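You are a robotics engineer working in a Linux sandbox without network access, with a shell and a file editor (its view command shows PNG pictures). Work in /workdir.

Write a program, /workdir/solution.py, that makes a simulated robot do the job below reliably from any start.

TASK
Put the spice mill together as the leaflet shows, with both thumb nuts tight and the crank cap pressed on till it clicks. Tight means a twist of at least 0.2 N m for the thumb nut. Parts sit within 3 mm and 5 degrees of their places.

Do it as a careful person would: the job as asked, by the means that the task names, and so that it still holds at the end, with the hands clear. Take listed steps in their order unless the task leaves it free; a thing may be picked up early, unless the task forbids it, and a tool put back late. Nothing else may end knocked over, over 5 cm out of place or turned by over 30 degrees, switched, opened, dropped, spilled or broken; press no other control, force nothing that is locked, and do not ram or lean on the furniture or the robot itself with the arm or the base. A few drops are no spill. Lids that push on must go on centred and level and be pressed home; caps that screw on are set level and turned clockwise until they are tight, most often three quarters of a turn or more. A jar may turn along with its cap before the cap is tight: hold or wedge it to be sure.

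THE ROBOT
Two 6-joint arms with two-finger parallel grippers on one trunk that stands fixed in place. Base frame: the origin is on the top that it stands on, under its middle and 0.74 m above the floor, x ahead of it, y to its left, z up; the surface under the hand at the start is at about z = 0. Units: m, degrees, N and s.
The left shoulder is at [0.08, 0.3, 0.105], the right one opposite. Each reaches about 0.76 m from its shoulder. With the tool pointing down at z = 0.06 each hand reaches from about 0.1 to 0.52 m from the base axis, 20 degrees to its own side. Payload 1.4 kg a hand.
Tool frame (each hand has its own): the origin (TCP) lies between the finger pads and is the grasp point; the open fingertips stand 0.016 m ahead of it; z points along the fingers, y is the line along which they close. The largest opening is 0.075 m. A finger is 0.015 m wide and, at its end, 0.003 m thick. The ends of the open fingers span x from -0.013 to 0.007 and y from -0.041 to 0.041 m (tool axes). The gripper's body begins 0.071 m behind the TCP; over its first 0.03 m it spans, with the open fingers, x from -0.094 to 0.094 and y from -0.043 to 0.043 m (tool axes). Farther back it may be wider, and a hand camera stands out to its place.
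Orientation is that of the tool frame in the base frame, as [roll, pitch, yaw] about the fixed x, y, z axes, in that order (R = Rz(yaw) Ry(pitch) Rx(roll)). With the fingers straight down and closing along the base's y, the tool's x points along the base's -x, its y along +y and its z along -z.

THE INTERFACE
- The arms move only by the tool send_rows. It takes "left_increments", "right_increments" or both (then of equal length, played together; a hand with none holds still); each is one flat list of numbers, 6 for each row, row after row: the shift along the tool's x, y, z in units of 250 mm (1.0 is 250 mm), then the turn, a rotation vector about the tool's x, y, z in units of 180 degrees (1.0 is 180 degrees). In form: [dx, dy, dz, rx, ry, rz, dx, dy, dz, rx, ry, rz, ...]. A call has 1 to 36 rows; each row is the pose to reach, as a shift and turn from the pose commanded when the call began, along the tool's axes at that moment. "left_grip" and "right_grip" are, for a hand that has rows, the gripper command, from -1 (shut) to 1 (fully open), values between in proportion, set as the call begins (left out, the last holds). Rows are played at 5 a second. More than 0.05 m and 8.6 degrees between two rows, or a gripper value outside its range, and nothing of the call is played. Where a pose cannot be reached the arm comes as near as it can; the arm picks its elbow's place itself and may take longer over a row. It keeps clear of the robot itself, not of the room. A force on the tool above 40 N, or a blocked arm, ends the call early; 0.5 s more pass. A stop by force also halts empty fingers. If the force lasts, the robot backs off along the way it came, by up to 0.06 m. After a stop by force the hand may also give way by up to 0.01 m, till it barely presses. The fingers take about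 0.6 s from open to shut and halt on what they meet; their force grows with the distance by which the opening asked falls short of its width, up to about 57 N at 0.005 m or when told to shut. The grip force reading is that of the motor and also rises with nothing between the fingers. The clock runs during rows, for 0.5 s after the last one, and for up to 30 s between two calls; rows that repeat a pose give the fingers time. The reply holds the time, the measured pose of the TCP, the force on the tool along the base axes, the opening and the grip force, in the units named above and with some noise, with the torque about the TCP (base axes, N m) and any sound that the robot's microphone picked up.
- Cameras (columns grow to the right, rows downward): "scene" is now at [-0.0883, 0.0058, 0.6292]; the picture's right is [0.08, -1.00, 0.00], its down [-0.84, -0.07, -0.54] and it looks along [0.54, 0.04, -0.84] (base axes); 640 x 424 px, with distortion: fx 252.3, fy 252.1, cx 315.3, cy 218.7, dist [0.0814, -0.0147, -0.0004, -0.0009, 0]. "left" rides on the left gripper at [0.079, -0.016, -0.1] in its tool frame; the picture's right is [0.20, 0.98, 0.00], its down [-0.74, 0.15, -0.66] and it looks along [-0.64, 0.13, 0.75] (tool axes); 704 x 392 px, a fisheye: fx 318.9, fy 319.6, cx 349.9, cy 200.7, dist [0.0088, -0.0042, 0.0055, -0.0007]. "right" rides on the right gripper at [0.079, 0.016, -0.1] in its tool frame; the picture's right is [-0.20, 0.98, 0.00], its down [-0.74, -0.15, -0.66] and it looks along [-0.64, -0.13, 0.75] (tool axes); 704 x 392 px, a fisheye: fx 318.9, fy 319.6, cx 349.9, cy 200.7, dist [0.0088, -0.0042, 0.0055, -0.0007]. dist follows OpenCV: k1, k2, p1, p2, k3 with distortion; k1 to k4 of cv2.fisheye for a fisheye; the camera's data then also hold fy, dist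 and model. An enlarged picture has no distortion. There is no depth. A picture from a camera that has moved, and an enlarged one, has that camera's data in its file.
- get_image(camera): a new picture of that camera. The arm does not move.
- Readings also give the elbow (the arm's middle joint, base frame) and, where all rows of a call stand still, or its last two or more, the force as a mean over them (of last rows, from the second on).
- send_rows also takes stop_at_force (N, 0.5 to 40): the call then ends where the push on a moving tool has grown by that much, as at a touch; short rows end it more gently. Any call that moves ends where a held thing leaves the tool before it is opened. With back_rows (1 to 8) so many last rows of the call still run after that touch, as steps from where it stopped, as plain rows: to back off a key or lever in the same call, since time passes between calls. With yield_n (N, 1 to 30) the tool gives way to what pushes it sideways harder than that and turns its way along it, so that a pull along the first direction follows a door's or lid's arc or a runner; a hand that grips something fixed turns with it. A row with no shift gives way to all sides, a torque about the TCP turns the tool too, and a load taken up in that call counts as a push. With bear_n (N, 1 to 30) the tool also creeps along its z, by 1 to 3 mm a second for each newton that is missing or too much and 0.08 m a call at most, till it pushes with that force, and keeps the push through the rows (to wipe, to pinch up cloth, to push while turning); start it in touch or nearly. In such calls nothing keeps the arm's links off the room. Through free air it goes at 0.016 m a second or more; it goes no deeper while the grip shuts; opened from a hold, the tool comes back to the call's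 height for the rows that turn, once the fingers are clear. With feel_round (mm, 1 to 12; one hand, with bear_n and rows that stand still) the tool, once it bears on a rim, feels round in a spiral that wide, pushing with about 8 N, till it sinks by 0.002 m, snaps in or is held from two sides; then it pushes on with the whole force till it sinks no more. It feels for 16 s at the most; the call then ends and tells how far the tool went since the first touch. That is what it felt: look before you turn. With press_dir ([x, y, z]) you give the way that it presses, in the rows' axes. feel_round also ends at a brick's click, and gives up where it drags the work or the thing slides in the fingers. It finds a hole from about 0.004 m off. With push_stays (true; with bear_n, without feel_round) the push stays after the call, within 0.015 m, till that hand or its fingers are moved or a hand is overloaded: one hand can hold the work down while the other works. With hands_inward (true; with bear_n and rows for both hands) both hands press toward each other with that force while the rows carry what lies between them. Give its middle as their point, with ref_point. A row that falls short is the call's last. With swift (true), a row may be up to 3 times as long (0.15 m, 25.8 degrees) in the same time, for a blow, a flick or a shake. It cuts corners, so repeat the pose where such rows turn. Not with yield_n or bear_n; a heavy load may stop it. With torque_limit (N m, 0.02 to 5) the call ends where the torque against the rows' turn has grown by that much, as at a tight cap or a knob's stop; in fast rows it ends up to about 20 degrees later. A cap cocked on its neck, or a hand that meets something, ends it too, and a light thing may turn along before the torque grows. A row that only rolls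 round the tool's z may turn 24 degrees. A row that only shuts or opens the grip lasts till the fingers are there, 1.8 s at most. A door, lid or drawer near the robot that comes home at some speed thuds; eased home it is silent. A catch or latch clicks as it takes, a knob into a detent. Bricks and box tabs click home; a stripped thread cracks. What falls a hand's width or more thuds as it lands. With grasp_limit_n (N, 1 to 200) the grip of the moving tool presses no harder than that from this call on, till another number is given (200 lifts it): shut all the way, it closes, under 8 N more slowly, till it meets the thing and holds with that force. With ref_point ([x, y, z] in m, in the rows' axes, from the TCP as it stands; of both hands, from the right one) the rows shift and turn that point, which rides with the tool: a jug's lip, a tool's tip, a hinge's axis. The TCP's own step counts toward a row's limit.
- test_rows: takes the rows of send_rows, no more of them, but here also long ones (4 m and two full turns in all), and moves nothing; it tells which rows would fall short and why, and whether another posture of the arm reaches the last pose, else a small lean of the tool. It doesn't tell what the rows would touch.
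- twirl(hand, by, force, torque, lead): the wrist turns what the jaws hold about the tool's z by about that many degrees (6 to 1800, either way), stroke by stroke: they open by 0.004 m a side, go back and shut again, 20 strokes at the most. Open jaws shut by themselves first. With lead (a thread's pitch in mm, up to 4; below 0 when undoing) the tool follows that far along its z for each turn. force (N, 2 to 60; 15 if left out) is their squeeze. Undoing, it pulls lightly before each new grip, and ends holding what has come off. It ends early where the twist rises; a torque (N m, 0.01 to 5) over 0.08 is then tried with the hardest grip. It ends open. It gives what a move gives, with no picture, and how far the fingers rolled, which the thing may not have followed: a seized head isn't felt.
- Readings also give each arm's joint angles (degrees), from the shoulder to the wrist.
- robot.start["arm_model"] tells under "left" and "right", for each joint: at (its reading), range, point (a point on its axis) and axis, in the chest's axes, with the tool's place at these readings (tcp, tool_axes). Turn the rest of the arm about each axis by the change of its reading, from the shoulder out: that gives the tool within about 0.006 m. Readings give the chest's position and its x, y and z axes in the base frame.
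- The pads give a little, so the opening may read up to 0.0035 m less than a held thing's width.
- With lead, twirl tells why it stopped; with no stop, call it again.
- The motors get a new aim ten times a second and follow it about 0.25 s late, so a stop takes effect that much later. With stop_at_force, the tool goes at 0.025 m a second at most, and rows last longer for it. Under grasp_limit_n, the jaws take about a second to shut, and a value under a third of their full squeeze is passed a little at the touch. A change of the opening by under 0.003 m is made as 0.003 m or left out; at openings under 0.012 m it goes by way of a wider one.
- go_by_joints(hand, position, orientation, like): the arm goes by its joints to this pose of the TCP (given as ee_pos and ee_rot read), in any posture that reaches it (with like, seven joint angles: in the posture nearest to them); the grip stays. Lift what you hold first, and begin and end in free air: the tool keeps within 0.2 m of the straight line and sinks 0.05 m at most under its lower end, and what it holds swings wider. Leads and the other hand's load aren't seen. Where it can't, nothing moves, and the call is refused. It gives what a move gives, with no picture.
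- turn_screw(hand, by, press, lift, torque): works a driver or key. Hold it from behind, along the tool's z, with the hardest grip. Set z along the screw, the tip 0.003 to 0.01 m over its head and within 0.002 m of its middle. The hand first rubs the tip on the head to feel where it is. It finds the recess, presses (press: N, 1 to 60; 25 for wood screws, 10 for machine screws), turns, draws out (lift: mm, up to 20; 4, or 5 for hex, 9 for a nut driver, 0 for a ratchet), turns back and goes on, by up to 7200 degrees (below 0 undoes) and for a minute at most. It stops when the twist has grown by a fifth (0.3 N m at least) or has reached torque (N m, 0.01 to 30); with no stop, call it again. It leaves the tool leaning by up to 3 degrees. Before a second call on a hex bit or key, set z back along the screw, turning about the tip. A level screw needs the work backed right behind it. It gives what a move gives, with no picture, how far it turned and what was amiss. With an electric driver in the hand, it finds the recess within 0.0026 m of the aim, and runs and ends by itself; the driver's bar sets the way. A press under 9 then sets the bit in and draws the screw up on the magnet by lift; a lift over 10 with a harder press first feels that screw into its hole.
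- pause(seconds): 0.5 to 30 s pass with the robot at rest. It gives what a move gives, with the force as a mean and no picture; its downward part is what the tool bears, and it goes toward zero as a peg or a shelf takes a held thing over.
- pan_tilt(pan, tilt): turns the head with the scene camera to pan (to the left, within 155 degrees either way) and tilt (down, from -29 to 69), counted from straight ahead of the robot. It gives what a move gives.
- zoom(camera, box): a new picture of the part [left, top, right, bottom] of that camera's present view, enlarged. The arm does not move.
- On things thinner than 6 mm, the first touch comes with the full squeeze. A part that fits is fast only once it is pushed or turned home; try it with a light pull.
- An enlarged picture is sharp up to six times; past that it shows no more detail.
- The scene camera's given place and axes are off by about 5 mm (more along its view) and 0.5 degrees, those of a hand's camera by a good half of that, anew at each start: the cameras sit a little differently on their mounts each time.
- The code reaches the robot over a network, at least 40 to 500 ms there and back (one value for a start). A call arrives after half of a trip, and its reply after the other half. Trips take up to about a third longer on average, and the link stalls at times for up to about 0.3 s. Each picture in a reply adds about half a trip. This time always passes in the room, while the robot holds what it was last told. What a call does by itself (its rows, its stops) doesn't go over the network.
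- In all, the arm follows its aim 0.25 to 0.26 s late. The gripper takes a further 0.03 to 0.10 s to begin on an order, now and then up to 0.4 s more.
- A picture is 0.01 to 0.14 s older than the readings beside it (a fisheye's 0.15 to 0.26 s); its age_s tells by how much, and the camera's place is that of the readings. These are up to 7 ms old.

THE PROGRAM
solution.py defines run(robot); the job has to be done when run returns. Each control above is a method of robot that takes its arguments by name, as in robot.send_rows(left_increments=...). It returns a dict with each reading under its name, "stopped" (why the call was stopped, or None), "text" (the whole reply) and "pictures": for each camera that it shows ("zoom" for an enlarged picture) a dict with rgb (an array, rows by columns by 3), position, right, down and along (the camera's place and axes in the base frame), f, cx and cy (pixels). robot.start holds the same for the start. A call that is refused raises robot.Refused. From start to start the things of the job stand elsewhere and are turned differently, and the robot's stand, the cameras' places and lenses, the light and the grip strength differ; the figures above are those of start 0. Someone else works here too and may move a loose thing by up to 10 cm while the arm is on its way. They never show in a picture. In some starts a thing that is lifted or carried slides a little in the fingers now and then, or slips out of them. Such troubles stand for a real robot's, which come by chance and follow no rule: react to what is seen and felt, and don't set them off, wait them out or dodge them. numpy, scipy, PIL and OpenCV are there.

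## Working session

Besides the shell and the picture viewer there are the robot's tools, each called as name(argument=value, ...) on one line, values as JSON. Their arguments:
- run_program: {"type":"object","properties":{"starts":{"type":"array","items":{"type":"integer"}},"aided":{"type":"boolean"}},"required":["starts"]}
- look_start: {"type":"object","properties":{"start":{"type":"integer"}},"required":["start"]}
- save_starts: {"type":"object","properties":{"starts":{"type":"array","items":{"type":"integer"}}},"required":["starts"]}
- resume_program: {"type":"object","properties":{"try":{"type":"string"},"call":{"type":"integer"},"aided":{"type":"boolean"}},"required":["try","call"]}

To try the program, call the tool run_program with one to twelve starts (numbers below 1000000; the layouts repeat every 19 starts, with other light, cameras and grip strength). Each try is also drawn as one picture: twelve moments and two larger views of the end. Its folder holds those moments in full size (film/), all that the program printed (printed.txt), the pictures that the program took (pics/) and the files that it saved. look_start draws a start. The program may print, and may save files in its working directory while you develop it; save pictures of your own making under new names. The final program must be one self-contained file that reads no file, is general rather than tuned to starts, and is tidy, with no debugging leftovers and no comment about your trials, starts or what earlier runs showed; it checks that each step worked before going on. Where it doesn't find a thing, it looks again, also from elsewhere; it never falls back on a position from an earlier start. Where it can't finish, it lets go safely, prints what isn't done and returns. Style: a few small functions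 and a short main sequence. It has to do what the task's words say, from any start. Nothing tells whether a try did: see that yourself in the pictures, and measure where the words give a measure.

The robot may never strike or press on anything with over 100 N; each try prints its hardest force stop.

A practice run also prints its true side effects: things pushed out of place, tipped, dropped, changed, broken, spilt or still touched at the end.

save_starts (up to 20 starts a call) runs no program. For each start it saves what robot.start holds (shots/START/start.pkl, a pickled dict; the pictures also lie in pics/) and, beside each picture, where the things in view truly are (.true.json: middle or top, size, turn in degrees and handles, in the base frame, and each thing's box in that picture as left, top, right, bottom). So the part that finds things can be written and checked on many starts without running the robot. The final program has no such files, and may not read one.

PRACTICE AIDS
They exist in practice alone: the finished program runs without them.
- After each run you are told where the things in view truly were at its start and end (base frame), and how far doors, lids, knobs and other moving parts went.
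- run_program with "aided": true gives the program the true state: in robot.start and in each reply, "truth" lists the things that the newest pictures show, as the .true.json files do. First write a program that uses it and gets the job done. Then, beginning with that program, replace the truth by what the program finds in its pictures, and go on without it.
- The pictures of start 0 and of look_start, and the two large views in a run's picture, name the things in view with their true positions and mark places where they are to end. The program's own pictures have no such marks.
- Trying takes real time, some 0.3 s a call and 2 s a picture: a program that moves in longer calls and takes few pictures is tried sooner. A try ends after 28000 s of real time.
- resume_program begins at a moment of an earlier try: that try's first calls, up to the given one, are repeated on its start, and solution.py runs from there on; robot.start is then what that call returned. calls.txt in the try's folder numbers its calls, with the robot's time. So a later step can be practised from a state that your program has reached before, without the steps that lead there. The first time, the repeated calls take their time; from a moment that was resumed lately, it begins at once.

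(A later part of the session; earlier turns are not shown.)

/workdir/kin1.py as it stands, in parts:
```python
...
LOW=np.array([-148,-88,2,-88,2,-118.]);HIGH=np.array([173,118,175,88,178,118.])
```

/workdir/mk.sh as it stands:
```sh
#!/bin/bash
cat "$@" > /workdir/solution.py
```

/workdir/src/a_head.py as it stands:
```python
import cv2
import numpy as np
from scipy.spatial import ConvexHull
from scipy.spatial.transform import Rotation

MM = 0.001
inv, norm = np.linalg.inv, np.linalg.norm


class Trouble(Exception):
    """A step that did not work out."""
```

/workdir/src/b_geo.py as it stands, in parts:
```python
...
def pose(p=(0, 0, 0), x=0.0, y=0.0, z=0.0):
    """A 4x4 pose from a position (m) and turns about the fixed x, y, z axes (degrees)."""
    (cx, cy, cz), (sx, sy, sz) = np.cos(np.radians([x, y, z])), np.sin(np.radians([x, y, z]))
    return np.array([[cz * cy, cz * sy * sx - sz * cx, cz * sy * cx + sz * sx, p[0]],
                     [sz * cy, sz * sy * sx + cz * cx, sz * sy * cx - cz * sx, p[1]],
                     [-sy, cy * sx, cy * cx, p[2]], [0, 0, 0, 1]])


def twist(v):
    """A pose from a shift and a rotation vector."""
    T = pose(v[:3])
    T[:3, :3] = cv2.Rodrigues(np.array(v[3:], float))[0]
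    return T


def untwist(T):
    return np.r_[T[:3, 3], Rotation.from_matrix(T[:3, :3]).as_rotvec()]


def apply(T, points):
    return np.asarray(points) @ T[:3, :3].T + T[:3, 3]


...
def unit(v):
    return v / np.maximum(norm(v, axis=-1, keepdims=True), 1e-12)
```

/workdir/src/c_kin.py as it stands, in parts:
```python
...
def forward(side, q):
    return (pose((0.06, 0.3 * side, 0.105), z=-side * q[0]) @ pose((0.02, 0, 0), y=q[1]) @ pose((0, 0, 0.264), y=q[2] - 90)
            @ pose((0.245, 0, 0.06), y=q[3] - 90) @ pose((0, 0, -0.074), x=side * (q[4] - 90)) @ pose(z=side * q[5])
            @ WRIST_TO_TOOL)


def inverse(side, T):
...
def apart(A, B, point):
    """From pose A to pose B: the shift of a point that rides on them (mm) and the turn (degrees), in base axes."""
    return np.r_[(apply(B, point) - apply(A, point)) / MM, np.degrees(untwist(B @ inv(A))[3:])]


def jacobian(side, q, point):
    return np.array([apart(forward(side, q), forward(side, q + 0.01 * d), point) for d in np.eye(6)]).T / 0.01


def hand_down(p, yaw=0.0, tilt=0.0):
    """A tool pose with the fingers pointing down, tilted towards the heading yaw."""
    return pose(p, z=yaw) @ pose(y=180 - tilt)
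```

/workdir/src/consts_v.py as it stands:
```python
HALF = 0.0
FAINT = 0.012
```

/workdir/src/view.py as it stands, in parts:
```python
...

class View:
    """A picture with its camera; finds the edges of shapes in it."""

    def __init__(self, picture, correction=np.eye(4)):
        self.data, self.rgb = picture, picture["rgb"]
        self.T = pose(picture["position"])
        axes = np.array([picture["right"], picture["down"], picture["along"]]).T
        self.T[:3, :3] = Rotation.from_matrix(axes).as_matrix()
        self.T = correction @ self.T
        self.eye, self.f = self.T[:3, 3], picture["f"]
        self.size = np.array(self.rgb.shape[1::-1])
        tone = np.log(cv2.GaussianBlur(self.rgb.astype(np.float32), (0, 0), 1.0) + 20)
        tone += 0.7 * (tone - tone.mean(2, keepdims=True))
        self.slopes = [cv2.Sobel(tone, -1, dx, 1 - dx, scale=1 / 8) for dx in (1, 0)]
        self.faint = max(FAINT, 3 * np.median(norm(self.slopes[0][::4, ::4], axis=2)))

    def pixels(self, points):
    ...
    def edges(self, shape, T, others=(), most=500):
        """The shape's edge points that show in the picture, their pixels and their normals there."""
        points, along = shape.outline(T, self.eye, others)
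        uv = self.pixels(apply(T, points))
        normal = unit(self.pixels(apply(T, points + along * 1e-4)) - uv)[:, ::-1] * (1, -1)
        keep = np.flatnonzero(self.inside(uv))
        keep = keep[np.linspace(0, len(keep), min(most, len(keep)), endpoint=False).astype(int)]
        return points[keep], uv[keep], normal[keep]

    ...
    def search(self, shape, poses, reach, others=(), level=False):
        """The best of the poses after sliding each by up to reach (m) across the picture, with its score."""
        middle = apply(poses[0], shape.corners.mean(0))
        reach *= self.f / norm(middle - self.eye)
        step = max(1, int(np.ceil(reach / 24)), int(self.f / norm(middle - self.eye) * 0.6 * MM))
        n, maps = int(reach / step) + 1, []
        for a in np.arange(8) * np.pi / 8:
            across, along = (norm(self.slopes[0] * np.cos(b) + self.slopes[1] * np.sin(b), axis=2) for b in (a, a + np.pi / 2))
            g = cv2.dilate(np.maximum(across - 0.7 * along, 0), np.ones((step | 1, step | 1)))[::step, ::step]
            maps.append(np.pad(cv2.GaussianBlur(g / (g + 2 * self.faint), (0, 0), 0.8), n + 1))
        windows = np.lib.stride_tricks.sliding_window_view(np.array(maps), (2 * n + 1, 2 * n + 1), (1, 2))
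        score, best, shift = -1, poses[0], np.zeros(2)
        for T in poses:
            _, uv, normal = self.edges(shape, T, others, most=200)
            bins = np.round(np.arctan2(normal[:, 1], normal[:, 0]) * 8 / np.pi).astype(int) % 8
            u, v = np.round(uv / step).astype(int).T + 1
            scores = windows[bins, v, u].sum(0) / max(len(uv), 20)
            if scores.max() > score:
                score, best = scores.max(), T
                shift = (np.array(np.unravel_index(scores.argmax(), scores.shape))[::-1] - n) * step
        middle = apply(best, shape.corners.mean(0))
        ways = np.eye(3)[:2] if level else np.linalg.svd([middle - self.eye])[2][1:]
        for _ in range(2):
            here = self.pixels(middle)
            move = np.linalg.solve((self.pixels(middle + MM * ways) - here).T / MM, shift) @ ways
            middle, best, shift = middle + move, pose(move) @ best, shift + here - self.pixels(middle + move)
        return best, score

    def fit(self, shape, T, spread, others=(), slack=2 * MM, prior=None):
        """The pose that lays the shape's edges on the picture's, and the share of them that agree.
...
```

```bash
cd /workdir && python3 - <<'E'
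import pickle,numpy as np
np.set_printoptions(precision=2,suppress=True,linewidth=200)
o=pickle.load(open('runs/015_start3/log.pkl','rb'))
for k,v in o.items():
    s,lag,mv=map(np.array,zip(*v))
    f=lambda fn,d: np.array([fn(lag[s[:,j]==d,j]) for j in range(6)])
    print(k,'+',f(np.mean,1),'-',f(np.mean,-1),'sd',np.hypot(f(np.std,1),f(np.std,-1))/1.41,'stuck',(abs(mv)<0.1).mean(0))
s,lag,mv=map(np.array,zip(*o[(1.0,2)])); print(np.c_[s*lag,s*mv])
E
```

```text
(0.3, 2) + [0.36 1.27 0.91 1.1  0.94 1.  ] - [0.4  1.62 1.11 1.22 0.96 0.83] sd [0.06 0.17 0.22 0.15 0.1  0.1 ] stuck [0.   0.31 0.25 0.06 0.   0.  ]
(0.3, 6) + [0.33 1.27 0.95 1.16 0.96 0.95] - [0.33 1.57 1.06 1.34 0.98 0.91] sd [0.1  0.15 0.23 0.14 0.14 0.14] stuck [0.   0.31 0.12 0.19 0.   0.06]
(0.6, 2) + [0.31 1.6  0.47 1.31 1.01 0.96] - [0.49 1.78 1.25 1.39 1.05 1.09] sd [0.1  0.19 0.4  0.29 0.13 0.11] stuck [0.   0.19 0.19 0.06 0.   0.  ]
(0.6, 6) + [0.39 1.05 0.77 1.17 1.06 1.06] - [0.51 1.87 1.05 1.39 1.04 1.  ] sd [0.09 0.2  0.24 0.23 0.06 0.11] stuck [0.   0.31 0.   0.06 0.   0.  ]
(1.0, 2) + [0.42 1.47 0.66 1.55 1.13 1.09] - [0.41 1.71 1.74 1.25 1.08 1.03] sd [0.12 0.28 0.32 0.23 0.09 0.16] stuck [0.   0.   0.06 0.   0.   0.  ]
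(1.0, 6) + [0.5  1.33 0.74 1.31 1.02 0.99] - [0.52 1.84 1.18 1.45 0.99 0.94] sd [0.08 0.2  0.27 0.2  0.14 0.11] stuck [0. 0. 0. 0. 0. 0.]
(2.0, 2) + [0.27 1.32 0.74 1.49 1.3  1.26] - [0.21 1.51 1.5  1.51 1.1  1.1 ] sd [0.15 0.31 0.51 0.3  0.15 0.15] stuck [0. 0. 0. 0. 0. 0.]
(2.0, 6) + [0.45 1.35 0.66 1.45 1.17 1.1 ] - [0.29 1.62 1.44 1.39 0.93 0.84] sd [0.12 0.25 0.42 0.27 0.12 0.11] stuck [0. 0. 0. 0. 0. 0.]
[[-0.43 -2.17  1.    1.39 -1.22 -1.01 -0.97 -0.23  1.1   0.91 -0.78 -1.04]
 [ 0.24 -1.42 -2.15 -1.05  1.    0.93  1.16 -0.98  0.05 -1.25  1.    1.12]
 [ 0.52 -1.8  -1.55 -1.46 -0.99  0.94  0.88 -0.6  -0.55 -0.84 -1.01  1.11]
 [-0.17 -1.69  0.26  1.61  1.19  1.31 -1.23 -0.71  1.84  0.69  0.81  0.74]
 [-0.33  1.34 -1.49  1.49 -1.2  -0.85 -1.07  1.06 -0.61  0.81 -0.8  -1.2 ]
 [ 0.53 -1.99 -1.36  1.28  1.16 -0.88  0.87 -0.41 -0.74  1.02  0.84 -1.17]
 [ 0.42 -1.66 -1.87 -0.99 -1.02  1.02  0.98 -0.74 -0.23 -1.31 -0.98  1.03]
 [ 0.6   1.32 -1.45  1.41  1.06  1.28  0.8   1.08 -0.65  0.89  0.94  0.77]
 [ 0.41 -1.91  0.71 -1.38 -0.97  1.21  0.99 -0.49  1.39 -0.92 -1.03  0.84]
 [-0.41  1.6  -1.97 -1.31 -1.01 -0.82 -0.99  0.8  -0.13 -0.99 -0.99 -1.23]
 [ 0.34 -0.76 -2.42  2.17  1.03 -1.06  1.06 -1.64  0.32  0.13  0.97 -0.99]
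 [-0.5   1.66 -1.72 -1.24 -1.12 -1.3  -0.9   0.74 -0.38 -1.06 -0.88 -0.75]
 [-0.45 -1.86 -1.95  1.74  1.2  -1.25 -0.95 -0.54 -0.15  0.56  0.8  -0.8 ]
 [ 0.24  1.33 -1.83 -1.31  1.24  1.05  1.16  1.07 -0.27 -0.99  0.76  1.  ]
 [-0.6   1.56 -1.67  1.69 -1.08  1.02 -0.8   0.84 -0.43  0.61 -0.92  1.03]
 [ 0.47 -1.84 -1.2   1.15  1.16 -1.04  0.93 -0.56 -0.9   1.15  0.84 -1.01]]
```

```bash
cd /workdir && cat > src/d_shape.py <<'E'
# ---------------------------------------------------------------- shapes (sizes in mm)

def box(xs, ys, zs):
    return np.array([(x, y, z) for x in xs for y in ys for z in zs]) * MM


def lathe(*profile, at=(0, 0), sides=36):
    """Corners of a body of revolution (or a prism with few sides) from (radius, height) pairs."""
    a = np.arange(sides) * 2 * np.pi / sides
    return np.vstack([np.c_[at[0] + r * np.cos(a), at[1] + r * np.sin(a), z + 0 * a] for r, z in profile]) * MM


def rod(radius, low, high, at=(0, 0)):
    return lathe((radius, low), (radius, high), at=at)


def hexagon(flats, low, high):
    return lathe((flats / 3 ** 0.5, low), (flats / 3 ** 0.5, high), sides=6)


def span(planes, points, rays, grow):
    """Where along the rays they enter and leave a convex body, grown by a margin."""
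    slope = rays @ planes[:, :3].T
    t = (grow - planes[:, 3] - points @ planes[:, :3].T) / np.where(abs(slope) < 1e-12, 1e-12, slope)
    return np.where(slope < 0, t, -np.inf).max(1), np.where(slope < 0, np.inf, t).min(1)


class Shape:
    """Convex bodies with convex holes, and sample points along all their edges."""

    def __init__(self, bodies, holes=(), pitch=1.5, creases=True):
        self.corners = np.vstack(bodies)
        self.middle = (self.corners.min(0) + self.corners.max(0)) / 2
        self.radius = norm(self.corners - self.middle, axis=1).max()
        self.bodies, self.holes, edges = [], [], []
        for k, corners in enumerate([*bodies, *holes]):
            hull, solid = ConvexHull(corners), k < len(bodies)
            (self.bodies if solid else self.holes).append(np.unique(hull.equations.round(7), axis=0))
            for face, slot in zip(*np.nonzero(hull.neighbors > np.arange(hull.nsimplex)[:, None])):
                n1, n2 = hull.equations[[face, hull.neighbors[face, slot]], :3]
                a, b = corners[np.delete(hull.simplices[face], slot)]
                sharp, count = creases and n1 @ n2 < 0.6, max(1, round(norm(b - a) / MM / pitch))
                if sharp or (solid and n1 @ n2 < 0.99999):
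                    edges += [np.r_[a + (b - a) * (i + 0.5) / count, unit(b - a), n1, n2, sharp] for i in range(count)]
        self.edges = np.array(edges)

    def hides(self, points, eye):
        """Which of the points (in the shape's frame) the shape hides from the eye."""
        rays, start, hidden = eye - points, np.zeros(len(points)), np.zeros(len(points), bool)
        for planes in self.holes:
            enter, leave = span(planes, points, rays, 0.2 * MM)
            start = np.where((enter < 0) & (leave > start), leave, start)
        for planes in self.bodies:
            enter, leave = span(planes, points, rays, -0.1 * MM)
            hidden |= np.maximum(enter, start) < np.minimum(leave, 1)
        return hidden

    def outline(self, T, eye, others=()):
        """Points and directions (in the shape's frame) of the edges that the eye sees."""
        e, own_eye = self.edges, apply(inv(T), eye)
        rays = own_eye - e[:, :3]
        e = e[(e[:, 12] > 0) | ((rays * e[:, 6:9]).sum(1) * (rays * e[:, 9:12]).sum(1) < 0)]
        e = e[~self.hides(e[:, :3], own_eye)]
        for shape, S in others:
            e = e[~shape.hides(apply(inv(S) @ T, e[:, :3]), apply(inv(S), eye))]
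        return e[:, :3], e[:, 3:6]


@functools.cache
def fingers(opening):
    """Both fingers in the tool frame, from cuts given as z, back, front, thickness and the pad's set-back."""
    cuts = [(15.5, -5.6, 6.5, 2.8, 0), (-11.1, -28.9, 6.7, 7.4, 0.7), (-30, -44.9, 7.6, 14.2, 2.5), (-58, -75, 12, 25, 2.5)]
    rings = [np.array([(back, set_back, z), (front, 0, z), (front, thick, z)]) + (0, opening / 2, 0)
             for z, back, front, thick, set_back in cuts]
    return Shape([np.vstack(pair) * (MM, side * MM, MM) for side in (1, -1) for pair in zip(rings, rings[1:])], creases=False)


E
sed -i '1i import functools\n' src/a_head.py
python3 - <<'E'
s=open('/workdir/src/view.py').read()
s=s.replace('''    def __init__(self, picture, correction=np.eye(4)):
        self.data, self.rgb = picture, picture["rgb"]
        self.T = pose(picture["position"])
        axes = np.array([picture["right"], picture["down"], picture["along"]]).T
        self.T[:3, :3] = Rotation.from_matrix(axes).as_matrix()
        self.T = correction @ self.T
        self.eye, self.f = self.T[:3, 3], picture["f"]
''','''    def __init__(self, picture, T, blinds=()):
        self.data, self.rgb, self.blinds = picture, picture["rgb"], list(blinds)
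        self.T, self.eye, self.f = T, T[:3, 3], picture["f"]
''')
s=s.replace('class View:','''def camera_pose(picture):
    T = pose(picture["position"])
    T[:3, :3] = Rotation.from_matrix(np.array([picture["right"], picture["down"], picture["along"]]).T).as_matrix()
    return T


class View:''')
s=s.replace('max(FAINT,','max(0.012,').replace(' - HALF',' - HALF').replace('shape.corners.mean(0)','shape.middle').replace('shape.outline(T, self.eye, others)','shape.outline(T, self.eye, [*self.blinds, *others])')
open('/workdir/src/f_view.py','w').write('HALF = 0.0\n'+s.lstrip('\n').rstrip()+'\n\n\n')
E
cat > src/e_parts.py <<'E'
# ---------------------------------------------------------------- the parts

STUDS = [(51, -51), (-51, 51)]
MILL = Shape([box((-67.7, 67.7), (-67.7, 67.7), (11.4, 75)), box((-75.5, 75.5), (-75.5, 75.5), (0, 11.4)),
              box((-12.3, 12.3), (-97.5, 97.5), (0, 3.4)), *[rod(2.8, 75, 88.8, at) for at in STUDS]],
             [hexagon(44.9, 62.3, 75), rod(5.2, 62.29, 62.3), box((-67.7, -67.69), (-35.2, 35.2), (54.7, 69.5)),
              box((-67.7, 20), (-29.5, 29.5), (11.4, 48))], pitch=2.5)


E
cat > src/g_arm.py <<'E'
# ---------------------------------------------------------------- an arm

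class Arm:
    """An arm with its fingers and camera. Poses and joint angles are the true ones, as far as they are known."""

    def __init__(self, robot, name):
        self.robot, self.name, self.side = robot, name, 1 if name == "left" else -1
        self.offset = np.zeros(6)
        self.lag = np.array([[-0.4, -1.65, -1.15, -1.3, -1.0, -0.95], [0.4, 1.3, 0.9, 1.2, 1.0, 1.0]])
        self.read(robot.start)
        self.sent = self.reading
        self.mount = inv(self.T) @ camera_pose(robot.start["pictures"][name])
        self.lens = View(robot.start["pictures"][name], self.mount)

    def read(self, reply):
        self.reply = reply
        self.reading = pose(reply[self.name + "_ee_pos"], *reply[self.name + "_ee_rot"])
        self.opening = reply[self.name + "_grip_width"] / MM
        self.force = np.array(reply[self.name + "_wrist_force"])
        if reply.get("stopped"):
            self.sent = self.reading

    @property
    def q(self):
        return inverse(self.side, self.reading) + self.offset

    @property
    def T(self):
        return forward(self.side, self.q)

    @property
    def aim(self):
        return inverse(self.side, self.sent) + self.offset

    def jump(self, q):
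        """Goes by the robot's own joint move, after which the commanded pose is known for sure."""
        T = forward(self.side, q - self.offset)
        self.read(self.robot.go_by_joints(hand=self.name, position=T[:3, 3].tolist(),
                                          orientation=Rotation.from_matrix(T[:3, :3]).as_euler("xyz", degrees=True).tolist()))
        self.sent = T

    def play(self, aims, pace=1.0, opening=None, **options):
        """Leads the joints through these aims, in rows of up to pace times 35 mm or 7 degrees."""
        last, rows = self.aim - self.offset, []
        for aim in np.clip(np.array(aims) - self.offset, LOW + 0.5, HIGH - 0.5):
            change = apart(forward(self.side, last), forward(self.side, aim), (0, 0, 0))
            count = int(max(norm(change[:3]) / 35, norm(change[3:]) / 7, abs(aim - last).max() / 7) / pace) + 1
            rows += [forward(self.side, q) for q in np.linspace(last, aim, count + 1)[1:]]
            last = aim
        if opening is not None:
            options[self.name + "_grip"] = float(np.clip(opening / 37.5 - 1, -1, 1))
        for k in range(0, len(rows), 36):
            steps = [untwist(inv(self.sent) @ T) / np.repeat([0.25, np.pi], 3) for T in rows[k:k + 36]]
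            self.sent = rows[k:k + 36][-1]
            self.read(self.robot.send_rows(**{self.name + "_increments": np.ravel(steps).tolist()}, **options))
            if self.reply["stopped"]:
                return False
        return True

    def lead(self, change):
        """How far ahead of the joints to aim so that they make this change against their friction."""
        return self.lag.mean(0) + np.clip(change / 0.15, -1, 1) * (self.lag[1] - self.lag[0]) / 2

    def travel(self, q, **options):
        return self.play([q + self.lead(q - self.q)] * 2, **options)

    def glide(self, T, step=8, **options):
        """Moves the tool along a straight line, by about step mm a row."""
        change = untwist(inv(self.T) @ T)
        count = int(max(norm(change[:3]) / MM, 2 * np.degrees(norm(change[3:]))) / step) + 1
        path = np.array([inverse(self.side, self.T @ twist(change * k / count)) for k in range(count + 1)])
        leads = self.lead(np.diff(path, axis=0))
        return self.play([path[0] + 0.7 * leads[0], *(path[1:] + leads)], **options)

    def settle(self, T, point=(0, 0, 0), within=(1, 1, 1, 1, 1, 1), tries=8):
        """Nudges single joints until the tool's point is at its place within so many mm and degrees."""
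        within, extra = np.array(within, float), np.zeros(6)
        for _ in range(tries):
            error = apart(self.T, T, point) / within
            if abs(error).max() < 1:
                return True
            rates = jacobian(self.side, self.q, point) / within[:, None]
            best, change = np.inf, None
            for chosen in itertools.product((0, 1), repeat=6):
                d = np.linalg.lstsq(rates * chosen, error, rcond=None)[0]
                cost = ((error - rates @ d) ** 2).sum() + ((rates * chosen * JITTER) ** 2).sum()
                if any(chosen) and cost < best:
                    best, change = cost, d * chosen
            before, way = self.q, np.sign(change)
            aim = before + change + self.lead(way) + way * extra
            self.play([(self.aim + aim) / 2, aim])
            moved = (self.q - before) * way > 0.12
            extra = np.where(moved, 0, extra + 0.15 * abs(way))
            for j in np.flatnonzero(moved):
                self.lag[int(way[j] > 0), j] += 0.4 * (aim[j] - self.q[j] - self.lag[int(way[j] > 0), j])
            if DEBUG: print('   settle', (error * within).round(2), 'want', change.round(2), 'got', (self.q - before).round(2))
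        return abs(apart(self.T, T, point) / within).max() < 1

    def look(self, at=None, radius=0.0):
        """A picture from the hand; enlarged round a place, if one is given."""
        if at is None:
            picture = self.robot.get_image(camera=self.name)["pictures"][self.name]
        else:
            at = apply(inv(self.T), at)
            half = np.clip(self.lens.f * radius / norm(at - self.lens.eye), 59, 195)
            u, v = np.clip(self.lens.pixels(at), half, self.lens.size - half)
            picture = self.robot.zoom(camera=self.name, box=[int(x) for x in (u - half, v - half, u + half, v + half)])["pictures"]["zoom"]
        return View(picture, self.T @ self.mount, [(fingers(round(self.opening)), self.T)])

    def align_camera(self):
        """Finds the camera's true place on the hand from where it sees the fingertips."""
        view, tips = self.look(self.T[:3, 3], 0.052), fingers(round(self.opening, 1))
        view.blinds = []
        T, _ = view.search(tips, [self.T], 8 * MM)
        T, share = view.fit(tips, T, (3, 3, 3, 0.1, 0.1, 0.4), slack=1.5 * MM, prior=self.T)
        if DEBUG: print('mount', self.name, untwist(inv(self.T) @ T).round(4), share)
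        self.mount = inv(T) @ self.T @ self.mount
        self.lens.T, self.lens.eye = self.mount, self.mount[:3, 3]

    def learn(self, seen, known):
        """Corrects the joint angles from a thing that was seen at one pose and is known to be at another."""
        self.offset = self.offset + inverse(self.side, known @ inv(seen) @ self.T) - self.q


JITTER = np.array([0.1, 0.2, 0.25, 0.18, 0.1, 0.1])
REST = np.array([5, -25, 75, 60, 90, 0.0])


E
sed -i '1a import itertools' src/a_head.py
cat > exp/e1.py <<'E'
import pickle,time
DEBUG=True
np.set_printoptions(precision=2,suppress=True,linewidth=200)
def wake(robot):
    arms=[Arm(robot,n) for n in ('left','right')]
    for a in arms:
        a.play([[a.q[0],0,88,75,90,0]]); a.jump(np.array([5,-5,88,75,90,0.])); a.travel(REST)
        a.align_camera()
    return arms
def sight(a,M,first=False,zoom=False):
    v=a.look(apply(M,(0,0,.075)),0.1) if zoom else a.look(); T=M
    if first:
        P=a.T[:3,3]
        T,s=v.search(MILL,[pose(P+[0,0,dz])@pose(x=x,y=y,z=z)@pose(-P)@M for x in (-4,0,4) for y in (-4,0,4) for z in (-3,0,3) for dz in (-.006,.006)],0.025)
        T,q=v.fit(MILL,T,[10,10,10,5,5,5],slack=4*MM)
    T,q=v.fit(MILL,T,[10,10,10,5,5,5],slack=2*MM)
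    old=a.T; a.learn(T,M); print('sight',round(q,2),'jump',apart(old,a.T,(0,0,0)),'offset',a.offset)
def run(robot):
    L,R=wake(robot); rng=np.random.default_rng(0)
    M=pose((0.3255,-0.02,0)); log=[]
    for a in (L,R):
        az=np.degrees(np.arctan2(M[1,3]-0.3*a.side,M[0,3]-0.06))
        a.travel(inverse(a.side,hand_down((.3255,-.02,.2),az,25)))
        a.travel(inverse(a.side,hand_down((.3255,-.02,.17),az,18)))
        sight(a,M,True); sight(a,M); sight(a,M,zoom=True)
        for k in range(6):
            T=hand_down(np.array((.3255,-.02,.115))+rng.normal(0,.005,3),az+(k//2-1)*30,12)
            a.glide(T); print('glide',apart(a.T,T,(0,0,0))); sight(a,M)
            print(a.settle(T,within=(.4,.4,1.5,1,1,1)),apart(a.T,T,(0,0,0))); sight(a,M)
        a.play([a.aim]*4,opening=0)
        T=hand_down((.3255-.04,-.02-.04,.075+.02),az,15); a.glide(T); sight(a,M); a.settle(T); q=a.q
        for d in list(range(0,64,4))+list(range(60,-10,-8)):
            aim=q+np.linalg.solve(jacobian(a.side,q,(0,0,0)),[0,0,-d,0,0,0])
            a.play([aim]*3); print(d,'e',aim-a.q,'F',a.force,a.reply[a.name+'_wrist_torque'],apart(T,a.T,(0,0,.016)))
            log.append((a.side,aim,a.q,a.force,a.reply[a.name+'_wrist_torque']))
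            if d==60: sight(a,M)
            if a.reply['stopped']: break
        a.glide(hand_down((.3255,-.02,.2),az,25)); a.travel(REST)
    pickle.dump(log,open('log.pkl','wb'))
E
./mk.sh src/[a-g]_*.py exp/e1.py
```

```text
(no output)
```

run_program(starts=[3], aided=true)

```text
start 3: the program ran to its end; ended at 252 s after 183 calls; force stops 0; side effects: none; picture: runs/016_start3/film.png
truly, at the start (base frame, m): mill drawer middle [0.306, 0.155, 0.02], turned -95.0 degrees; ring burr middle [0.147, 0.193, 0.013], turned -107.0 degrees; burr spindle middle [0.334, 0.295, 0.063], turned -103.0 degrees; brass hopper middle [0.427, -0.169, 0.032], turned 39.0 degrees; mill crank middle [0.198, -0.121, 0.016], turned -44.0 degrees; thumb nut middle [0.211, 0.078, 0.009], turned 63.0 degrees; thumb nut middle [0.42, -0.364, 0.009], turned -179.0 degrees; crank cap middle [0.255, 0.261, 0.009], turned 131.0 degrees; spindle block middle [0.334, 0.295, 0.008], turned -103.0 degrees; leaflet middle [0.578, 0.182, 0.133], turned -97.0 degrees
truly, at the end (base frame, m): mill drawer middle [0.306, 0.155, 0.02], turned -95.0 degrees; ring burr middle [0.147, 0.193, 0.013], turned -107.0 degrees; burr spindle middle [0.334, 0.295, 0.063], turned -103.0 degrees; brass hopper middle [0.427, -0.169, 0.032], turned 39.0 degrees; mill crank middle [0.198, -0.121, 0.016], turned -44.0 degrees; thumb nut middle [0.211, 0.078, 0.009], turned 63.0 degrees; thumb nut middle [0.42, -0.364, 0.009], turned -179.0 degrees; crank cap middle [0.255, 0.261, 0.009], turned 131.0 degrees; spindle block middle [0.334, 0.295, 0.008], turned -103.0 degrees; leaflet middle [0.578, 0.182, 0.133], turned -97.0 degrees
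  -0.49 -0.03]
24 e [ 0.03  2.07  2.12 -2.78  0.02 -0.56] F [ 1.3  1.6 13.3] [-0.08, 0.05, -0.05] [-1.58 -1.2  -3.13  0.8  -0.75 -0.13]
28 e [ 0.03  2.54  2.43 -3.16  0.02 -0.57] F [ 0.4 -0.4 15. ] [-0.1, 0.06, -0.03] [-1.61 -1.12 -3.26  1.1  -1.02 -0.13]
32 e [ 0.01  3.02  2.72 -3.53  0.03 -0.59] F [-0.4 -0.5 17.9] [-0.09, 0.07, -0.05] [-1.75 -1.05 -3.4   1.4  -1.28 -0.13]
36 e [-0.1   3.49  3.05 -3.92 -0.06 -0.61] F [-1.6 -0.7 19.2] [-0.09, 0.07, -0.06] [-1.98 -0.79 -3.42  1.64 -1.62 -0.06]
40 e [-0.07  4.06  3.23 -4.18 -0.04 -0.58] F [-2.4 -2.1 21.6] [-0.08, 0.08, -0.06] [-1.89 -0.9  -3.53  2.02 -1.95 -0.06]
44 e [-0.05  4.43  3.67 -4.69 -0.03 -0.56] F [-2.3 -2.1 22. ] [-0.15, 0.09, -0.03] [-1.84 -0.95 -3.58  2.24 -2.15 -0.06]
48 e [-0.01  4.89  3.97 -5.04 -0.03 -0.62] F [-2.2 -2.1 24.4] [-0.07, 0.06, -0.05] [-1.67 -1.09 -3.8   2.54 -2.42 -0.16]
52 e [ 0.05  5.18  3.98 -5.04 -0.01 -0.57] F [-3.8 -3.3 25.4] [-0.11, 0.02, -0.06] [-1.41 -1.23 -6.14  2.76 -2.62 -0.16]
56 e [ 0.07  5.36  4.45 -5.7  -0.03 -0.64] F [-4.7 -2.9 26.5] [-0.08, 0.06, -0.02] [-1.69 -1.75 -7.15  2.76 -2.62 -0.26]
60 e [ 0.02  5.72  4.55 -6.16 -0.04 -0.69] F [-3.7 -2.9 29. ] [-0.07, 0.08, -0.07] [-2.97 -2.67 -8.97  2.77 -2.62 -0.26]
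sight 0.41 jump [ 0.11 -0.22  2.46  0.31 -0.08  0.59] offset [ 1.3  -1.28  0.76 -1.99  1.02  1.35]
60 e [ 0.06  6.07  4.7  -6.38  0.34 -0.05] F [-4.4 -3.9 31.3] [-0.07, 0.05, -0.02] [-3.3  -2.37 -6.48  3.09 -2.68  0.42]
sight 0.46 jump [ 1.65  1.47  0.95 -1.    0.43  0.45] offset [ 1.45  0.07 -1.06 -0.5   1.28  0.95]
52 e [-0.02  5.17  4.59 -5.39  0.1   0.31] F [-3.3 -3.9 26.2] [-0.12, 0.07, 0.04] [-0.36 -0.05 -3.33  2.85 -2.91  0.78]
44 e [ 0.07  4.98  3.03 -3.64  0.12  0.4 ] F [-6.3 -5.4 21.2] [0.01, -0.07, 0.0] [ 0.05 -0.35 -3.13  2.84 -2.91  0.78]
36 e [ 0.11  4.86  1.96 -2.45  0.11  0.34] F [-5.8 -5.4 18.4] [0.0, -0.07, 0.05] [ 0.23 -0.49 -0.42  2.84 -2.91  0.68]
28 e [ 0.1   4.02  1.35 -1.7   0.11  0.43] F [-4.9 -5.1 14. ] [0.04, -0.04, 0.02] [ 0.29 -0.43  0.34  2.32 -2.44  0.78]
20 e [ 0.11  3.38  0.36 -0.57  0.1   0.44] F [-4.2 -4.3  9.3] [0.05, -0.05, 0.02] [ 0.29 -0.53  0.54  1.95 -2.1   0.78]
12 e [ 0.19  2.58 -0.45  0.43  0.18  0.43] F [-3.3 -4.3  4.7] [0.03, -0.06, 0.05] [ 0.57 -0.54  0.72  1.57 -1.63  0.71]
4 e [ 0.15  1.66 -1.07  1.18  0.18  0.49] F [-3.3 -3.1  0.4] [0.04, -0.04, 0.01] [ 0.41 -0.5   0.97  0.97 -1.09  0.81]
-4 e [ 0.04  1.15 -1.36  1.27  0.16  0.49] F [-3.2 -3.1 -1.5] [0.07, -0.06, 0.02] [-0.87 -1.    4.84  0.45 -0.62  0.91]
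```

```bash
cd /workdir && cut -c1-190 runs/016_start3/printed.txt | head -125
```

```text
mount left [ 0. -0. -0. -0.  0. -0.] 0.5202380076958744
mount right [-0.    0.    0.   -0.    0.    0.01] 0.5268304314223102
sight 0.84 jump [-3.13 -6.    2.49 -1.37 -0.9  -0.74] offset [ 0.78 -1.08  1.27 -1.82 -0.15  0.1 ]
sight 0.85 jump [-0.15  0.24  2.9  -0.09 -0.06  0.01] offset [ 0.77 -1.05  0.55 -1.24 -0.17  0.1 ]
sight 0.82 jump [ 0.06 -1.02 -0.81  0.26 -0.05  0.26] offset [ 0.95 -0.67  0.14 -1.04  0.17  0.45]
glide [ 2.05  0.43 -0.72 -0.09 -0.09 -0.56]
sight 0.8 jump [ 0.88  0.57 -2.93 -0.26  0.35 -0.52] offset [ 0.64 -0.71  0.87 -1.64 -0.41 -0.3 ]
   settle [ 1.17 -0.14  2.21  0.17 -0.43 -0.03] want [ 0.   -0.28  0.    0.    0.   -1.21] got [-0.01 -0.22  0.23 -0.19 -0.06 -1.37]
   settle [ 0.27 -0.33  1.69  0.3  -0.08  1.31] want [ 0.  -0.2  0.   0.   0.   0. ] got [-0.01  0.03 -0.09  0.06 -0.   -0.01]
   settle [ 0.17 -0.33  1.49  0.3  -0.08  1.31] want [0.   0.   0.   0.   0.   0.14] got [ 0.01  0.09 -0.04  0.02  0.08  0.21]
   settle [ 0.17 -0.33  1.9   0.2  -0.1   1.1 ] want [ 0.   -0.24  0.    0.    0.    0.  ] got [ 0.09 -0.15  0.1  -0.07  0.02 -0.1 ]
   settle [ 0.58 -0.03  1.29  0.28  0.02  1.29] want [0.   0.   0.   0.   0.19 0.17] got [-0.02  0.07 -0.04  0.03  0.29  0.07]
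   settle [-0.13 -0.62  1.6   0.05  0.17  1.14] want [0.   0.   0.   0.   0.   0.47] got [ 0.01  0.05 -0.05  0.04 -0.08  0.6 ]
   settle [ 0.57 -0.33  1.7   0.09 -0.03  0.58] want [ 0.   -0.2   0.    0.    0.   -0.42] got [-0.01 -0.14  0.08 -0.02 -0.06 -0.59]
   settle [ 0.37 -0.53  1.1   0.17  0.09  1.16] want [ 0.    0.    0.    0.    0.   -0.05] got [-0.06  0.02  0.04 -0.04 -0.02 -0.16]
False [-0.03 -0.73  1.4   0.17  0.1   1.26]
sight 0.78 jump [-0.26  0.09 -0.38  0.07  0.05  0.41] offset [ 0.66 -0.7   0.94 -1.68 -0.33  0.12]
glide [ 0.76 -0.42 -0.44  0.08  0.22  0.21]
sight 0.82 jump [ 0.63  0.48  0.32 -0.23  0.25 -0.  ] offset [ 0.41 -0.7   0.86 -1.6  -0.71 -0.06]
   settle [ 0.13 -0.9  -0.76  0.31 -0.03  0.21] want [ 0.   -0.    0.    0.   -0.33 -0.81] got [-0.04 -0.05  0.05 -0.11 -0.41 -0.53]
True [ 0.24 -0.2  -0.88  0.64 -0.16  0.76]
sight 0.81 jump [ 0.11  0.19 -0.12  0.25 -0.3   0.07] offset [ 0.54 -0.72  0.93 -1.66 -0.29  0.07]
glide [-0.24 -0.48  3.56 -0.37 -0.24  0.76]
sight 0.81 jump [-2.09 -1.33 -0.55 -0.16 -0.09  0.42] offset [ 0.85 -1.04  1.55 -2.14 -0.18  0.79]
   settle [ 1.86  0.85  4.11 -0.21 -0.15  0.33] want [ 0.   -0.57  0.    0.    0.67  0.  ] got [ 0.07 -0.18  0.14 -0.17  0.5   0.56]
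   settle [ 1.36  0.66  3.51 -0.29  0.26 -0.25] want [ 0.   -0.48 -0.    0.    0.38 -0.4 ] got [-0.04 -0.1  -0.07  0.05  0.32 -0.43]
   settle [ 0.14 -0.33  2.51 -0.46  0.64  0.07] want [ 0.   -0.34  0.    0.    0.    0.15] got [ 0.15 -0.27 -0.03  0.01  0.04  0.24]
   settle [ 0.96  0.47  0.49 -0.23  0.82 -0.03] want [0.   0.   0.   0.   0.34 0.  ] got [ 0.08  0.11 -0.1   0.07  0.5  -0.02]
   settle [ 0.25 -0.02  0.8  -0.61  1.14 -0.04] want [ 0.    0.    0.    0.    0.   -0.14] got [ 0.03 -0.14  0.21 -0.18 -0.02 -0.07]
   settle [ 0.46  0.07  0.8  -0.53  1.21  0.06] want [ 0.   -0.    0.    0.    0.   -0.35] got [-0.04  0.12 -0.21  0.18 -0.08 -0.43]
   settle [ 0.16 -0.12  0.7  -0.61  1.16  0.46] want [0.   0.   0.   0.   0.   0.11] got [-0.05  0.01 -0.02  0.01 -0.01 -0.05]
   settle [-0.15 -0.32  0.7  -0.61  1.16  0.46] want [0.   0.   0.   0.   0.   0.48] got [-0.02  0.03 -0.05  0.04  0.03  0.67]
False [ 0.05 -0.11  0.7  -0.55  1.06 -0.22]
sight 0.82 jump [ 1.17  1.34  0.07  0.05 -0.31 -0.11] offset [ 0.72 -1.3   1.94 -2.45  0.03  0.5 ]
glide [ 1.07 -0.29 -0.4   0.06 -0.06  0.21]
sight 0.78 jump [1.29 0.36 0.72 0.03 0.13 0.18] offset [ 0.52 -1.01  1.33 -2.02 -0.05  0.49]
   settle [-0.22 -0.65 -1.12  0.02 -0.19  0.03] want [0.   0.   0.   0.   0.   0.59] got [-0.03 -0.   -0.2   0.2   0.04  0.76]
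   settle [ 0.08 -0.55 -2.02  0.1  -0.28 -0.75] want [ 0.    0.3   0.   -0.   -0.26 -0.64] got [-0.02  0.09 -0.02  0.03 -0.28 -0.41]
   settle [ 0.38 -0.35 -1.51  0.14 -0.49 -0.31] want [ 0.    0.23  0.    0.    0.   -0.15] got [ 0.06  0.23 -0.13  0.1   0.06 -0.24]
True [ 0.38 -0.24 -0.5  -0.08 -0.53 -0.03]
sight 0.78 jump [-0.46  0.   -0.51 -0.07  0.09 -0.08] offset [ 0.52 -1.1   1.59 -2.18 -0.18  0.44]
glide [-0.22 -0.38  0.06  0.12  0.05  0.8 ]
sight 0.79 jump [-0.8  -0.61 -0.01  0.01  0.43  0.22] offset [ 0.52 -0.79  1.11 -1.71 -0.47  0.72]
   settle [ 0.58  0.23  0.07  0.11 -0.39  0.58] want [ 0.   -0.    0.    0.    0.32  0.51] got [-0.03  0.04 -0.04  0.01  0.39  0.76]
True [-0.33  0.04  0.17  0.01 -0.15 -0.26]
sight 0.8 jump [-0.27  0.35  0.15  0.01 -0.03 -0.56] offset [ 0.54 -0.93  1.29 -1.82 -0.53  0.18]
glide [-0.06  1.11  1.61  0.33  0.2   0.23]
sight 0.82 jump [-1.44 -0.06  0.25  0.2  -0.07  0.06] offset [ 0.77 -1.01  1.36 -1.66 -0.3   0.43]
   settle [1.38 1.17 1.37 0.12 0.27 0.18] want [0.  0.  0.  0.  0.6 0. ] got [ 0.13 -0.1  -0.02  0.2   0.54  0.04]
   settle [ 1.37  0.17  0.59 -0.26  0.63  0.17] want [ 0.    0.   -0.    0.    0.58  0.9 ] got [ 0.11 -0.02  0.   -0.03  0.68  0.8 ]
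   settle [ 0.57  0.09  0.49 -0.48  1.12 -0.63] want [ 0.    0.    0.    0.    0.   -0.37] got [ 0.05  0.13 -0.23  0.19 -0.02 -0.33]
   settle [ 0.76  0.19  0.39 -0.61  1.07 -0.25] want [ 0.   -0.   -0.    0.    0.27  0.22] got [-0.06 -0.07  0.11 -0.11  0.07  0.13]
   settle [ 0.26 -0.11  0.39 -0.57  1.16 -0.45] want [ 0.    0.    0.    0.    0.   -0.04] got [-0.   -0.01 -0.01  0.04 -0.15 -0.1 ]
   settle [ 0.66 -0.01  0.29 -0.52  1.04 -0.32] want [0.   0.   0.   0.   0.22 0.3 ] got [ 0.02  0.05 -0.08  0.05  0.2   0.42]
   settle [ 0.36  0.1   0.29 -0.57  1.15 -0.75] want [ 0.    0.    0.    0.    0.   -0.33] got [ 0.05 -0.09  0.14 -0.12 -0.11 -0.16]
   settle [ 0.87  0.38  0.29 -0.48  1.12 -0.53] want [ 0.   -0.    0.    0.    0.28  0.  ] got [-0.03  0.01  0.01  0.    0.44 -0.01]
False [-0.25 -0.6   0.4  -0.77  1.45 -0.62]
sight 0.82 jump [ 1.77  0.67 -0.29 -0.04 -0.02  0.24] offset [ 0.52 -0.91  1.27 -1.72 -0.31  0.42]
sight 0.81 jump [ 1.66 -0.73 -0.67 -0.02 -0.46 -0.39] offset [ 0.53 -0.82  1.3  -2.12 -0.05 -0.04]
   settle [-1.    0.75  1.73 -0.16  0.54 -0.04] want [ 0.   -0.26  0.    0.29 -0.2   0.  ] got [-0.11 -0.39 -0.06 -0.   -0.32 -0.7 ]
   settle [-1.51  0.75 -1.3   0.26  0.66  0.61] want [ 0.    0.   -0.    0.39 -0.14  0.68] got [-0.03 -0.27  0.07  0.59 -0.14  0.47]
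   settle [ 0.37 -1.26 -2.64  0.08  0.25  0.16] want [ 0.    0.39 -0.   -0.3   0.    0.3 ] got [-0.    0.29 -0.06 -0.02  0.02  0.2 ]
0 e [ 0.06  0.04 -0.02 -0.02  0.01  0.06] F [ 0.4  0.1 -0.5] [0.02, 0.0, 0.02] [ 0.07  1.38  1.13  0.07 -0.12  0.04]
4 e [ 0.08 -0.02  0.76 -0.96 -0.08 -0.02] F [ 1.6 -2.6  1.2] [0.05, 0.04, -0.01] [-0.03  2.25  0.09  0.29 -0.06  0.16]
8 e [ 0.04  0.05  1.09 -1.36 -0.09 -0.06] F [ 1.6 -2.2  3.9] [0.04, 0.05, -0.02] [-0.45  2.37 -2.02  0.29 -0.06  0.16]
12 e [-0.02  0.15  1.83 -2.08 -0.09 -0.02] F [ 2.1 -4.7  7.4] [0.07, 0.09, 0.02] [-0.85  2.15 -2.1   0.21 -0.12  0.06]
16 e [-0.04  0.35  2.39 -2.64 -0.02 -0.04] F [ 2.8 -3.8  8.4] [0.05, 0.06, -0.02] [-1.14  1.91 -2.18 -0.01 -0.18  0.04]
20 e [-0.    0.54  2.95 -3.19 -0.04  0.  ] F [ 3.  -3.9 10. ] [0.1, 0.03, 0.02] [-0.81  2.08 -2.35 -0.16 -0.31  0.04]
24 e [ 0.04  1.22  2.75 -3.06 -0.03 -0.03] F [ 1.9 -3.1 11.8] [0.1, 0.07, 0.01] [-0.65  2.28 -2.47 -0.68 -0.61  0.11]
28 e [ 0.02  1.74  2.81 -3.14 -0.   -0.03] F [ 0.8 -3.3 13.1] [0.1, 0.04, 0.0] [-0.8   2.09 -2.5  -1.13 -0.86  0.09]
32 e [-0.02  2.05  3.16 -3.5  -0.05 -0.06] F [ 0.9 -1.6 13.6] [0.08, 0.07, 0.01] [-0.96  2.05 -2.76 -1.36 -1.05  0.09]
36 e [-0.02  2.47  3.36 -3.71 -0.   -0.04] F [ 0.4 -1.2 15.7] [0.12, 0.05, 0.05] [-1.03  1.98 -2.91 -1.73 -1.23  0.06]
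40 e [-0.08  3.03  3.3  -3.72 -0.09 -0.09] F [-0.8 -1.  14.7] [0.1, 0.06, -0.01] [-1.37  2.01 -3.24 -2.12 -1.55  0.07]
44 e [-0.01  3.44  3.49 -3.91 -0.05 -0.1 ] F [-0.7  0.3 17.5] [0.13, 0.05, 0.0] [-1.03  2.24 -3.48 -2.48 -1.73  0.14]
48 e [ 0.03  3.96  3.54 -3.97 -0.   -0.04] F [-0.4  1.3 18.2] [0.07, 0.06, 0.04] [-0.88  2.35 -3.61 -2.93 -1.98  0.11]
52 e [-0.04  4.45  3.63 -4.06 -0.09 -0.09] F [ 1.3  1.6 20.4] [0.1, 0.09, 0.0] [-1.12  2.18 -3.73 -3.31 -2.3   0.11]
56 e [-0.03  4.87  3.86 -4.29 -0.04 -0.06] F [-1.6  2.2 20.7] [0.16, 0.05, 0.02] [-1.19  2.21 -3.77 -3.68 -2.48  0.08]
60 e [-0.04  5.37  3.91 -4.34 -0.01 -0.05] F [-1.3  1.2 22.9] [0.14, 0.11, -0.01] [-1.34  2.12 -3.99 -4.13 -2.73  0.05]
sight 0.8 jump [-0.98 -0.18  2.76 -0.31 -0.03  0.12] offset [ 0.61 -1.2   1.27 -1.98 -0.11  0.2 ]
60 e [-0.07  5.76  3.92 -4.48 -0.06 -0.34] F [-1.5  2.  22.1] [0.14, 0.06, 0.05] [-1.78  2.29 -1.31 -4.37 -2.84  0.31]
sight 0.79 jump [-0.52 -0.36  0.13 -0.1   0.05 -0.13] offset [ 0.65 -1.26  1.33 -2.05 -0.23  0.15]
52 e [-0.1   5.85  2.03 -2.62  0.06 -0.28] F [-5.3  6.7 17.2] [-0.03, 0.01, 0.05] [-2.21  1.89 -0.98 -4.48 -2.78  0.18]
44 e [-0.03  5.21  1.27 -1.91  0.18 -0.24] F [-4.9  6.9 13.5] [-0.02, -0.05, 0.02] [-2.1   2.09 -0.88 -3.94 -2.34  0.18]
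36 e [-0.04  4.72  0.32 -0.97  0.17 -0.17] F [-5.   6.2 11. ] [-0.04, -0.07, 0.05] [-2.05  2.07 -0.55 -3.49 -2.09  0.11]
28 e [-0.01  4.   -0.18 -0.46  0.17 -0.17] F [-5.   6.7  8.1] [-0.01, -0.05, 0.02] [-1.82  2.09  0.15 -2.89 -1.72  0.14]
20 e [-0.04  3.52 -1.15  0.48  0.13 -0.22] F [-4.4  5.9  4.7] [-0.04, 0.0, 0.03] [-1.97  2.08  0.48 -2.45 -1.47  0.17]
12 e [-0.01  2.51 -1.36  0.8   0.18 -0.12] F [-4.3  6.   1.3] [-0.04, -0.03, -0.03] [-1.68  1.92  0.47 -1.69 -0.97  0.1 ]
4 e [-0.01  2.01 -2.3   1.73  0.14 -0.14] F [-3.7  6.1 -1.7] [-0.06, -0.06, 0.02] [-1.62  2.01  0.8  -1.25 -0.73  0.13]
-4 e [ 0.01  1.45 -1.85  1.64  0.17 -0.13] F [-3.1  5.3 -2.5] [-0.05, -0.02, 0.01] [-0.85  0.8   7.01 -1.09 -0.6   0.13]
sight 0.85 jump [-3.7   8.83  2.46  0.61 -2.14 -0.49] offset [ 1.86 -0.91  0.96 -1.91  1.87  1.84]
sight 0.86 jump [ 0.02 -0.05  0.02  0.02 -0.03 -0.01] offset [ 1.86 -0.96  1.02 -1.96  1.88  1.85]
sight 0.81 jump [ 0.6  -0.26 -0.39  0.01  0.16 -0.08] offset [ 1.71 -0.81  0.9  -1.88  1.74  1.83]
glide [ 0.11 -0.49  2.24  0.21 -0.25 -0.35]
sight 0.88 jump [-0.34 -0.93  0.33  0.33  0.48 -0.23] offset [ 1.4  -0.94  1.01 -1.78  1.16  1.84]
   settle [ 0.45  0.44  1.9  -0.12 -0.74 -0.12] want [ 0.   -0.29 -0.    0.    0.22  0.89] got [ 0.1  -0.21  0.14 -0.06  0.2   1.28]
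   settle [ 1.04 -0.36  1.19 -0.33 -0.58  1.06] want [0.   0.   0.   0.   0.34 0.  ] got [-0.    0.    0.06 -0.06  0.21 -0.1 ]
   settle [ 0.53  0.13  1.48 -0.17 -0.43  1.  ] want [ 0.   -0.2   0.    0.    0.   -0.22] got [-0.05 -0.11  0.08 -0.02 -0.11 -0.16]
   settle [ 0.63  0.44  1.09 -0.26 -0.46  0.88] want [ 0.   -0.    0.   -0.21  0.   -0.42] got [-0.02  0.01 -0.12 -0.58 -0.03 -0.37]
   settle [-1.52 -1.41  0.49 -0.71  0.02  0.52] want [0.   0.   0.   0.48 0.   0.  ] got [0.07 0.01 0.01 0.39 0.12 0.  ]
True [-0.24 -0.28  0.64 -0.34 -0.17  0.48]
sight 0.86 jump [ 1.02 -1.   -0.58  0.    0.02  0.19] offset [ 1.19 -0.95  1.16 -1.94  1.07  1.45]
glide [ 0.26  0.    0.08  0.02 -0.18 -0.15]
sight 0.89 jump [-1.04  1.1   0.08 -0.08 -0.06  0.15] offset [ 1.46 -0.92  1.09 -1.88  1.19  1.55]
   settle [ 1.3  -1.1  -0.    0.1  -0.12 -0.3 ] want [ 0.   -0.   -0.    0.    0.63  0.26] got [ 0.12  0.03 -0.06  0.01  0.63  0.31]
   settle [ 0.48 -0.73 -0.03  0.46  0.32  0.  ] want [ 0.    0.    0.    0.    0.22 -0.26] got [ 0.11 -0.02  0.02 -0.02  0.42 -0.19]
True [ 0.08 -0.24 -0.05  0.78  0.63 -0.21]
sight 0.89 jump [ 0.55 -1.2   0.06  0.13  0.04 -0.21] offset [ 1.23 -1.09  1.34 -2.01  1.07  1.54]
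glide [-0.03  0.06 -0.59 -0.12  0.09  0.56]
sight 0.77 jump [ 1.52 -0.42 -0.21 -0.37 -0.66  0.15] offset [ 1.35 -1.11  1.42 -2.26  1.78  1.36]
   settle [-1.54  0.49 -0.38  0.25  0.75  0.41] want [ 0.    0.    0.    0.   -0.58 -0.3 ] got [-0.02  0.02 -0.05  0.06 -0.35 -0.8 ]
   settle [-1.33  0.3  -0.47  0.16  0.61 -0.43] want [ 0.    0.    0.    0.   -0.26  0.54] got [-0.03 -0.02  0.    0.01 -0.22  0.46]
   settle [-0.73 -0.19 -0.54 -0.06  0.39  0.  ] want [0.   0.   0.   0.   0.   0.42] got [-0.04  0.01 -0.03  0.01  0.16  0.35]
   settle [-1.14  0.1  -0.65 -0.01  0.46  0.42] want [ 0.    0.    0.    0.   -0.4  -0.35] got [ 0.02 -0.    0.01  0.01 -0.35 -0.28]
   settle [-0.42 -0.49 -0.63 -0.19  0.24  0.06] want [ 0.    0.    0.    0.    0.   -0.04] got [ 0.07  0.04 -0.06  0.02  0.06 -0.22]
   settle [-0.42 -0.69 -0.64 -0.12  0.32 -0.22] want [ 0.   -0.    0.    0.19  0.   -0.13] got [-0.1  -0.03  0.02  0.12 -0.03 -0.19]
   settle [-0.54  0.22 -0.73 -0.03  0.25 -0.32] want [0.   0.   0.   0.   0.   0.63] got [ 0.01  0.04 -0.05 -0.    0.03  0.69]
True [-0.33 -0.29 -0.72 -0.13  0.17  0.36]
sight 0.74 jump [-1.06  0.96 -0.36  0.2  -0.05 -0.38] offset [ 1.5  -1.31  1.79 -2.62  1.8   1.9 ]
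glide [ 0.45 -0.49  0.48 -0.02 -0.04 -0.06]
sight 0.77 jump [ 0.13  0.34 -0.44  0.08 -0.4  -0.53] offset [ 1.62 -1.57  2.27 -3.17  2.16  2.48]
   settle [ 0.33 -0.83  0.92 -0.1   0.36  0.47] want [ 0.    0.    0.    0.    0.   -0.92] got [ 0.03  0.06 -0.04 -0.01  0.02 -0.46]
   settle [ 0.04 -0.83  1.11 -0.02  0.44 -0.01] want [ 0.   0.   0.   0.   0.  -0.6] got [ 0.02  0.01 -0.01  0.02  0.02 -0.47]
   settle [-0.16 -0.62  1.1   0.07  0.51 -0.49] want [ 0.    0.   -0.    0.    0.21  0.43] got [-0.13  0.04 -0.06  0.01  0.15  0.27]
   settle [-1.08 -0.04  1.08  0.12  0.58 -0.07] want [ 0.    0.    0.    0.18 -0.27  0.  ] got [-0.   -0.1   0.14  0.48 -0.28 -0.01]
   settle [ 1.29  1.33  1.11  0.31  0.04 -0.13] want [ 0.    0.    0.   -0.43  0.    0.  ] got [-0.04 -0.03  0.03 -0.51  0.09  0.06]
```

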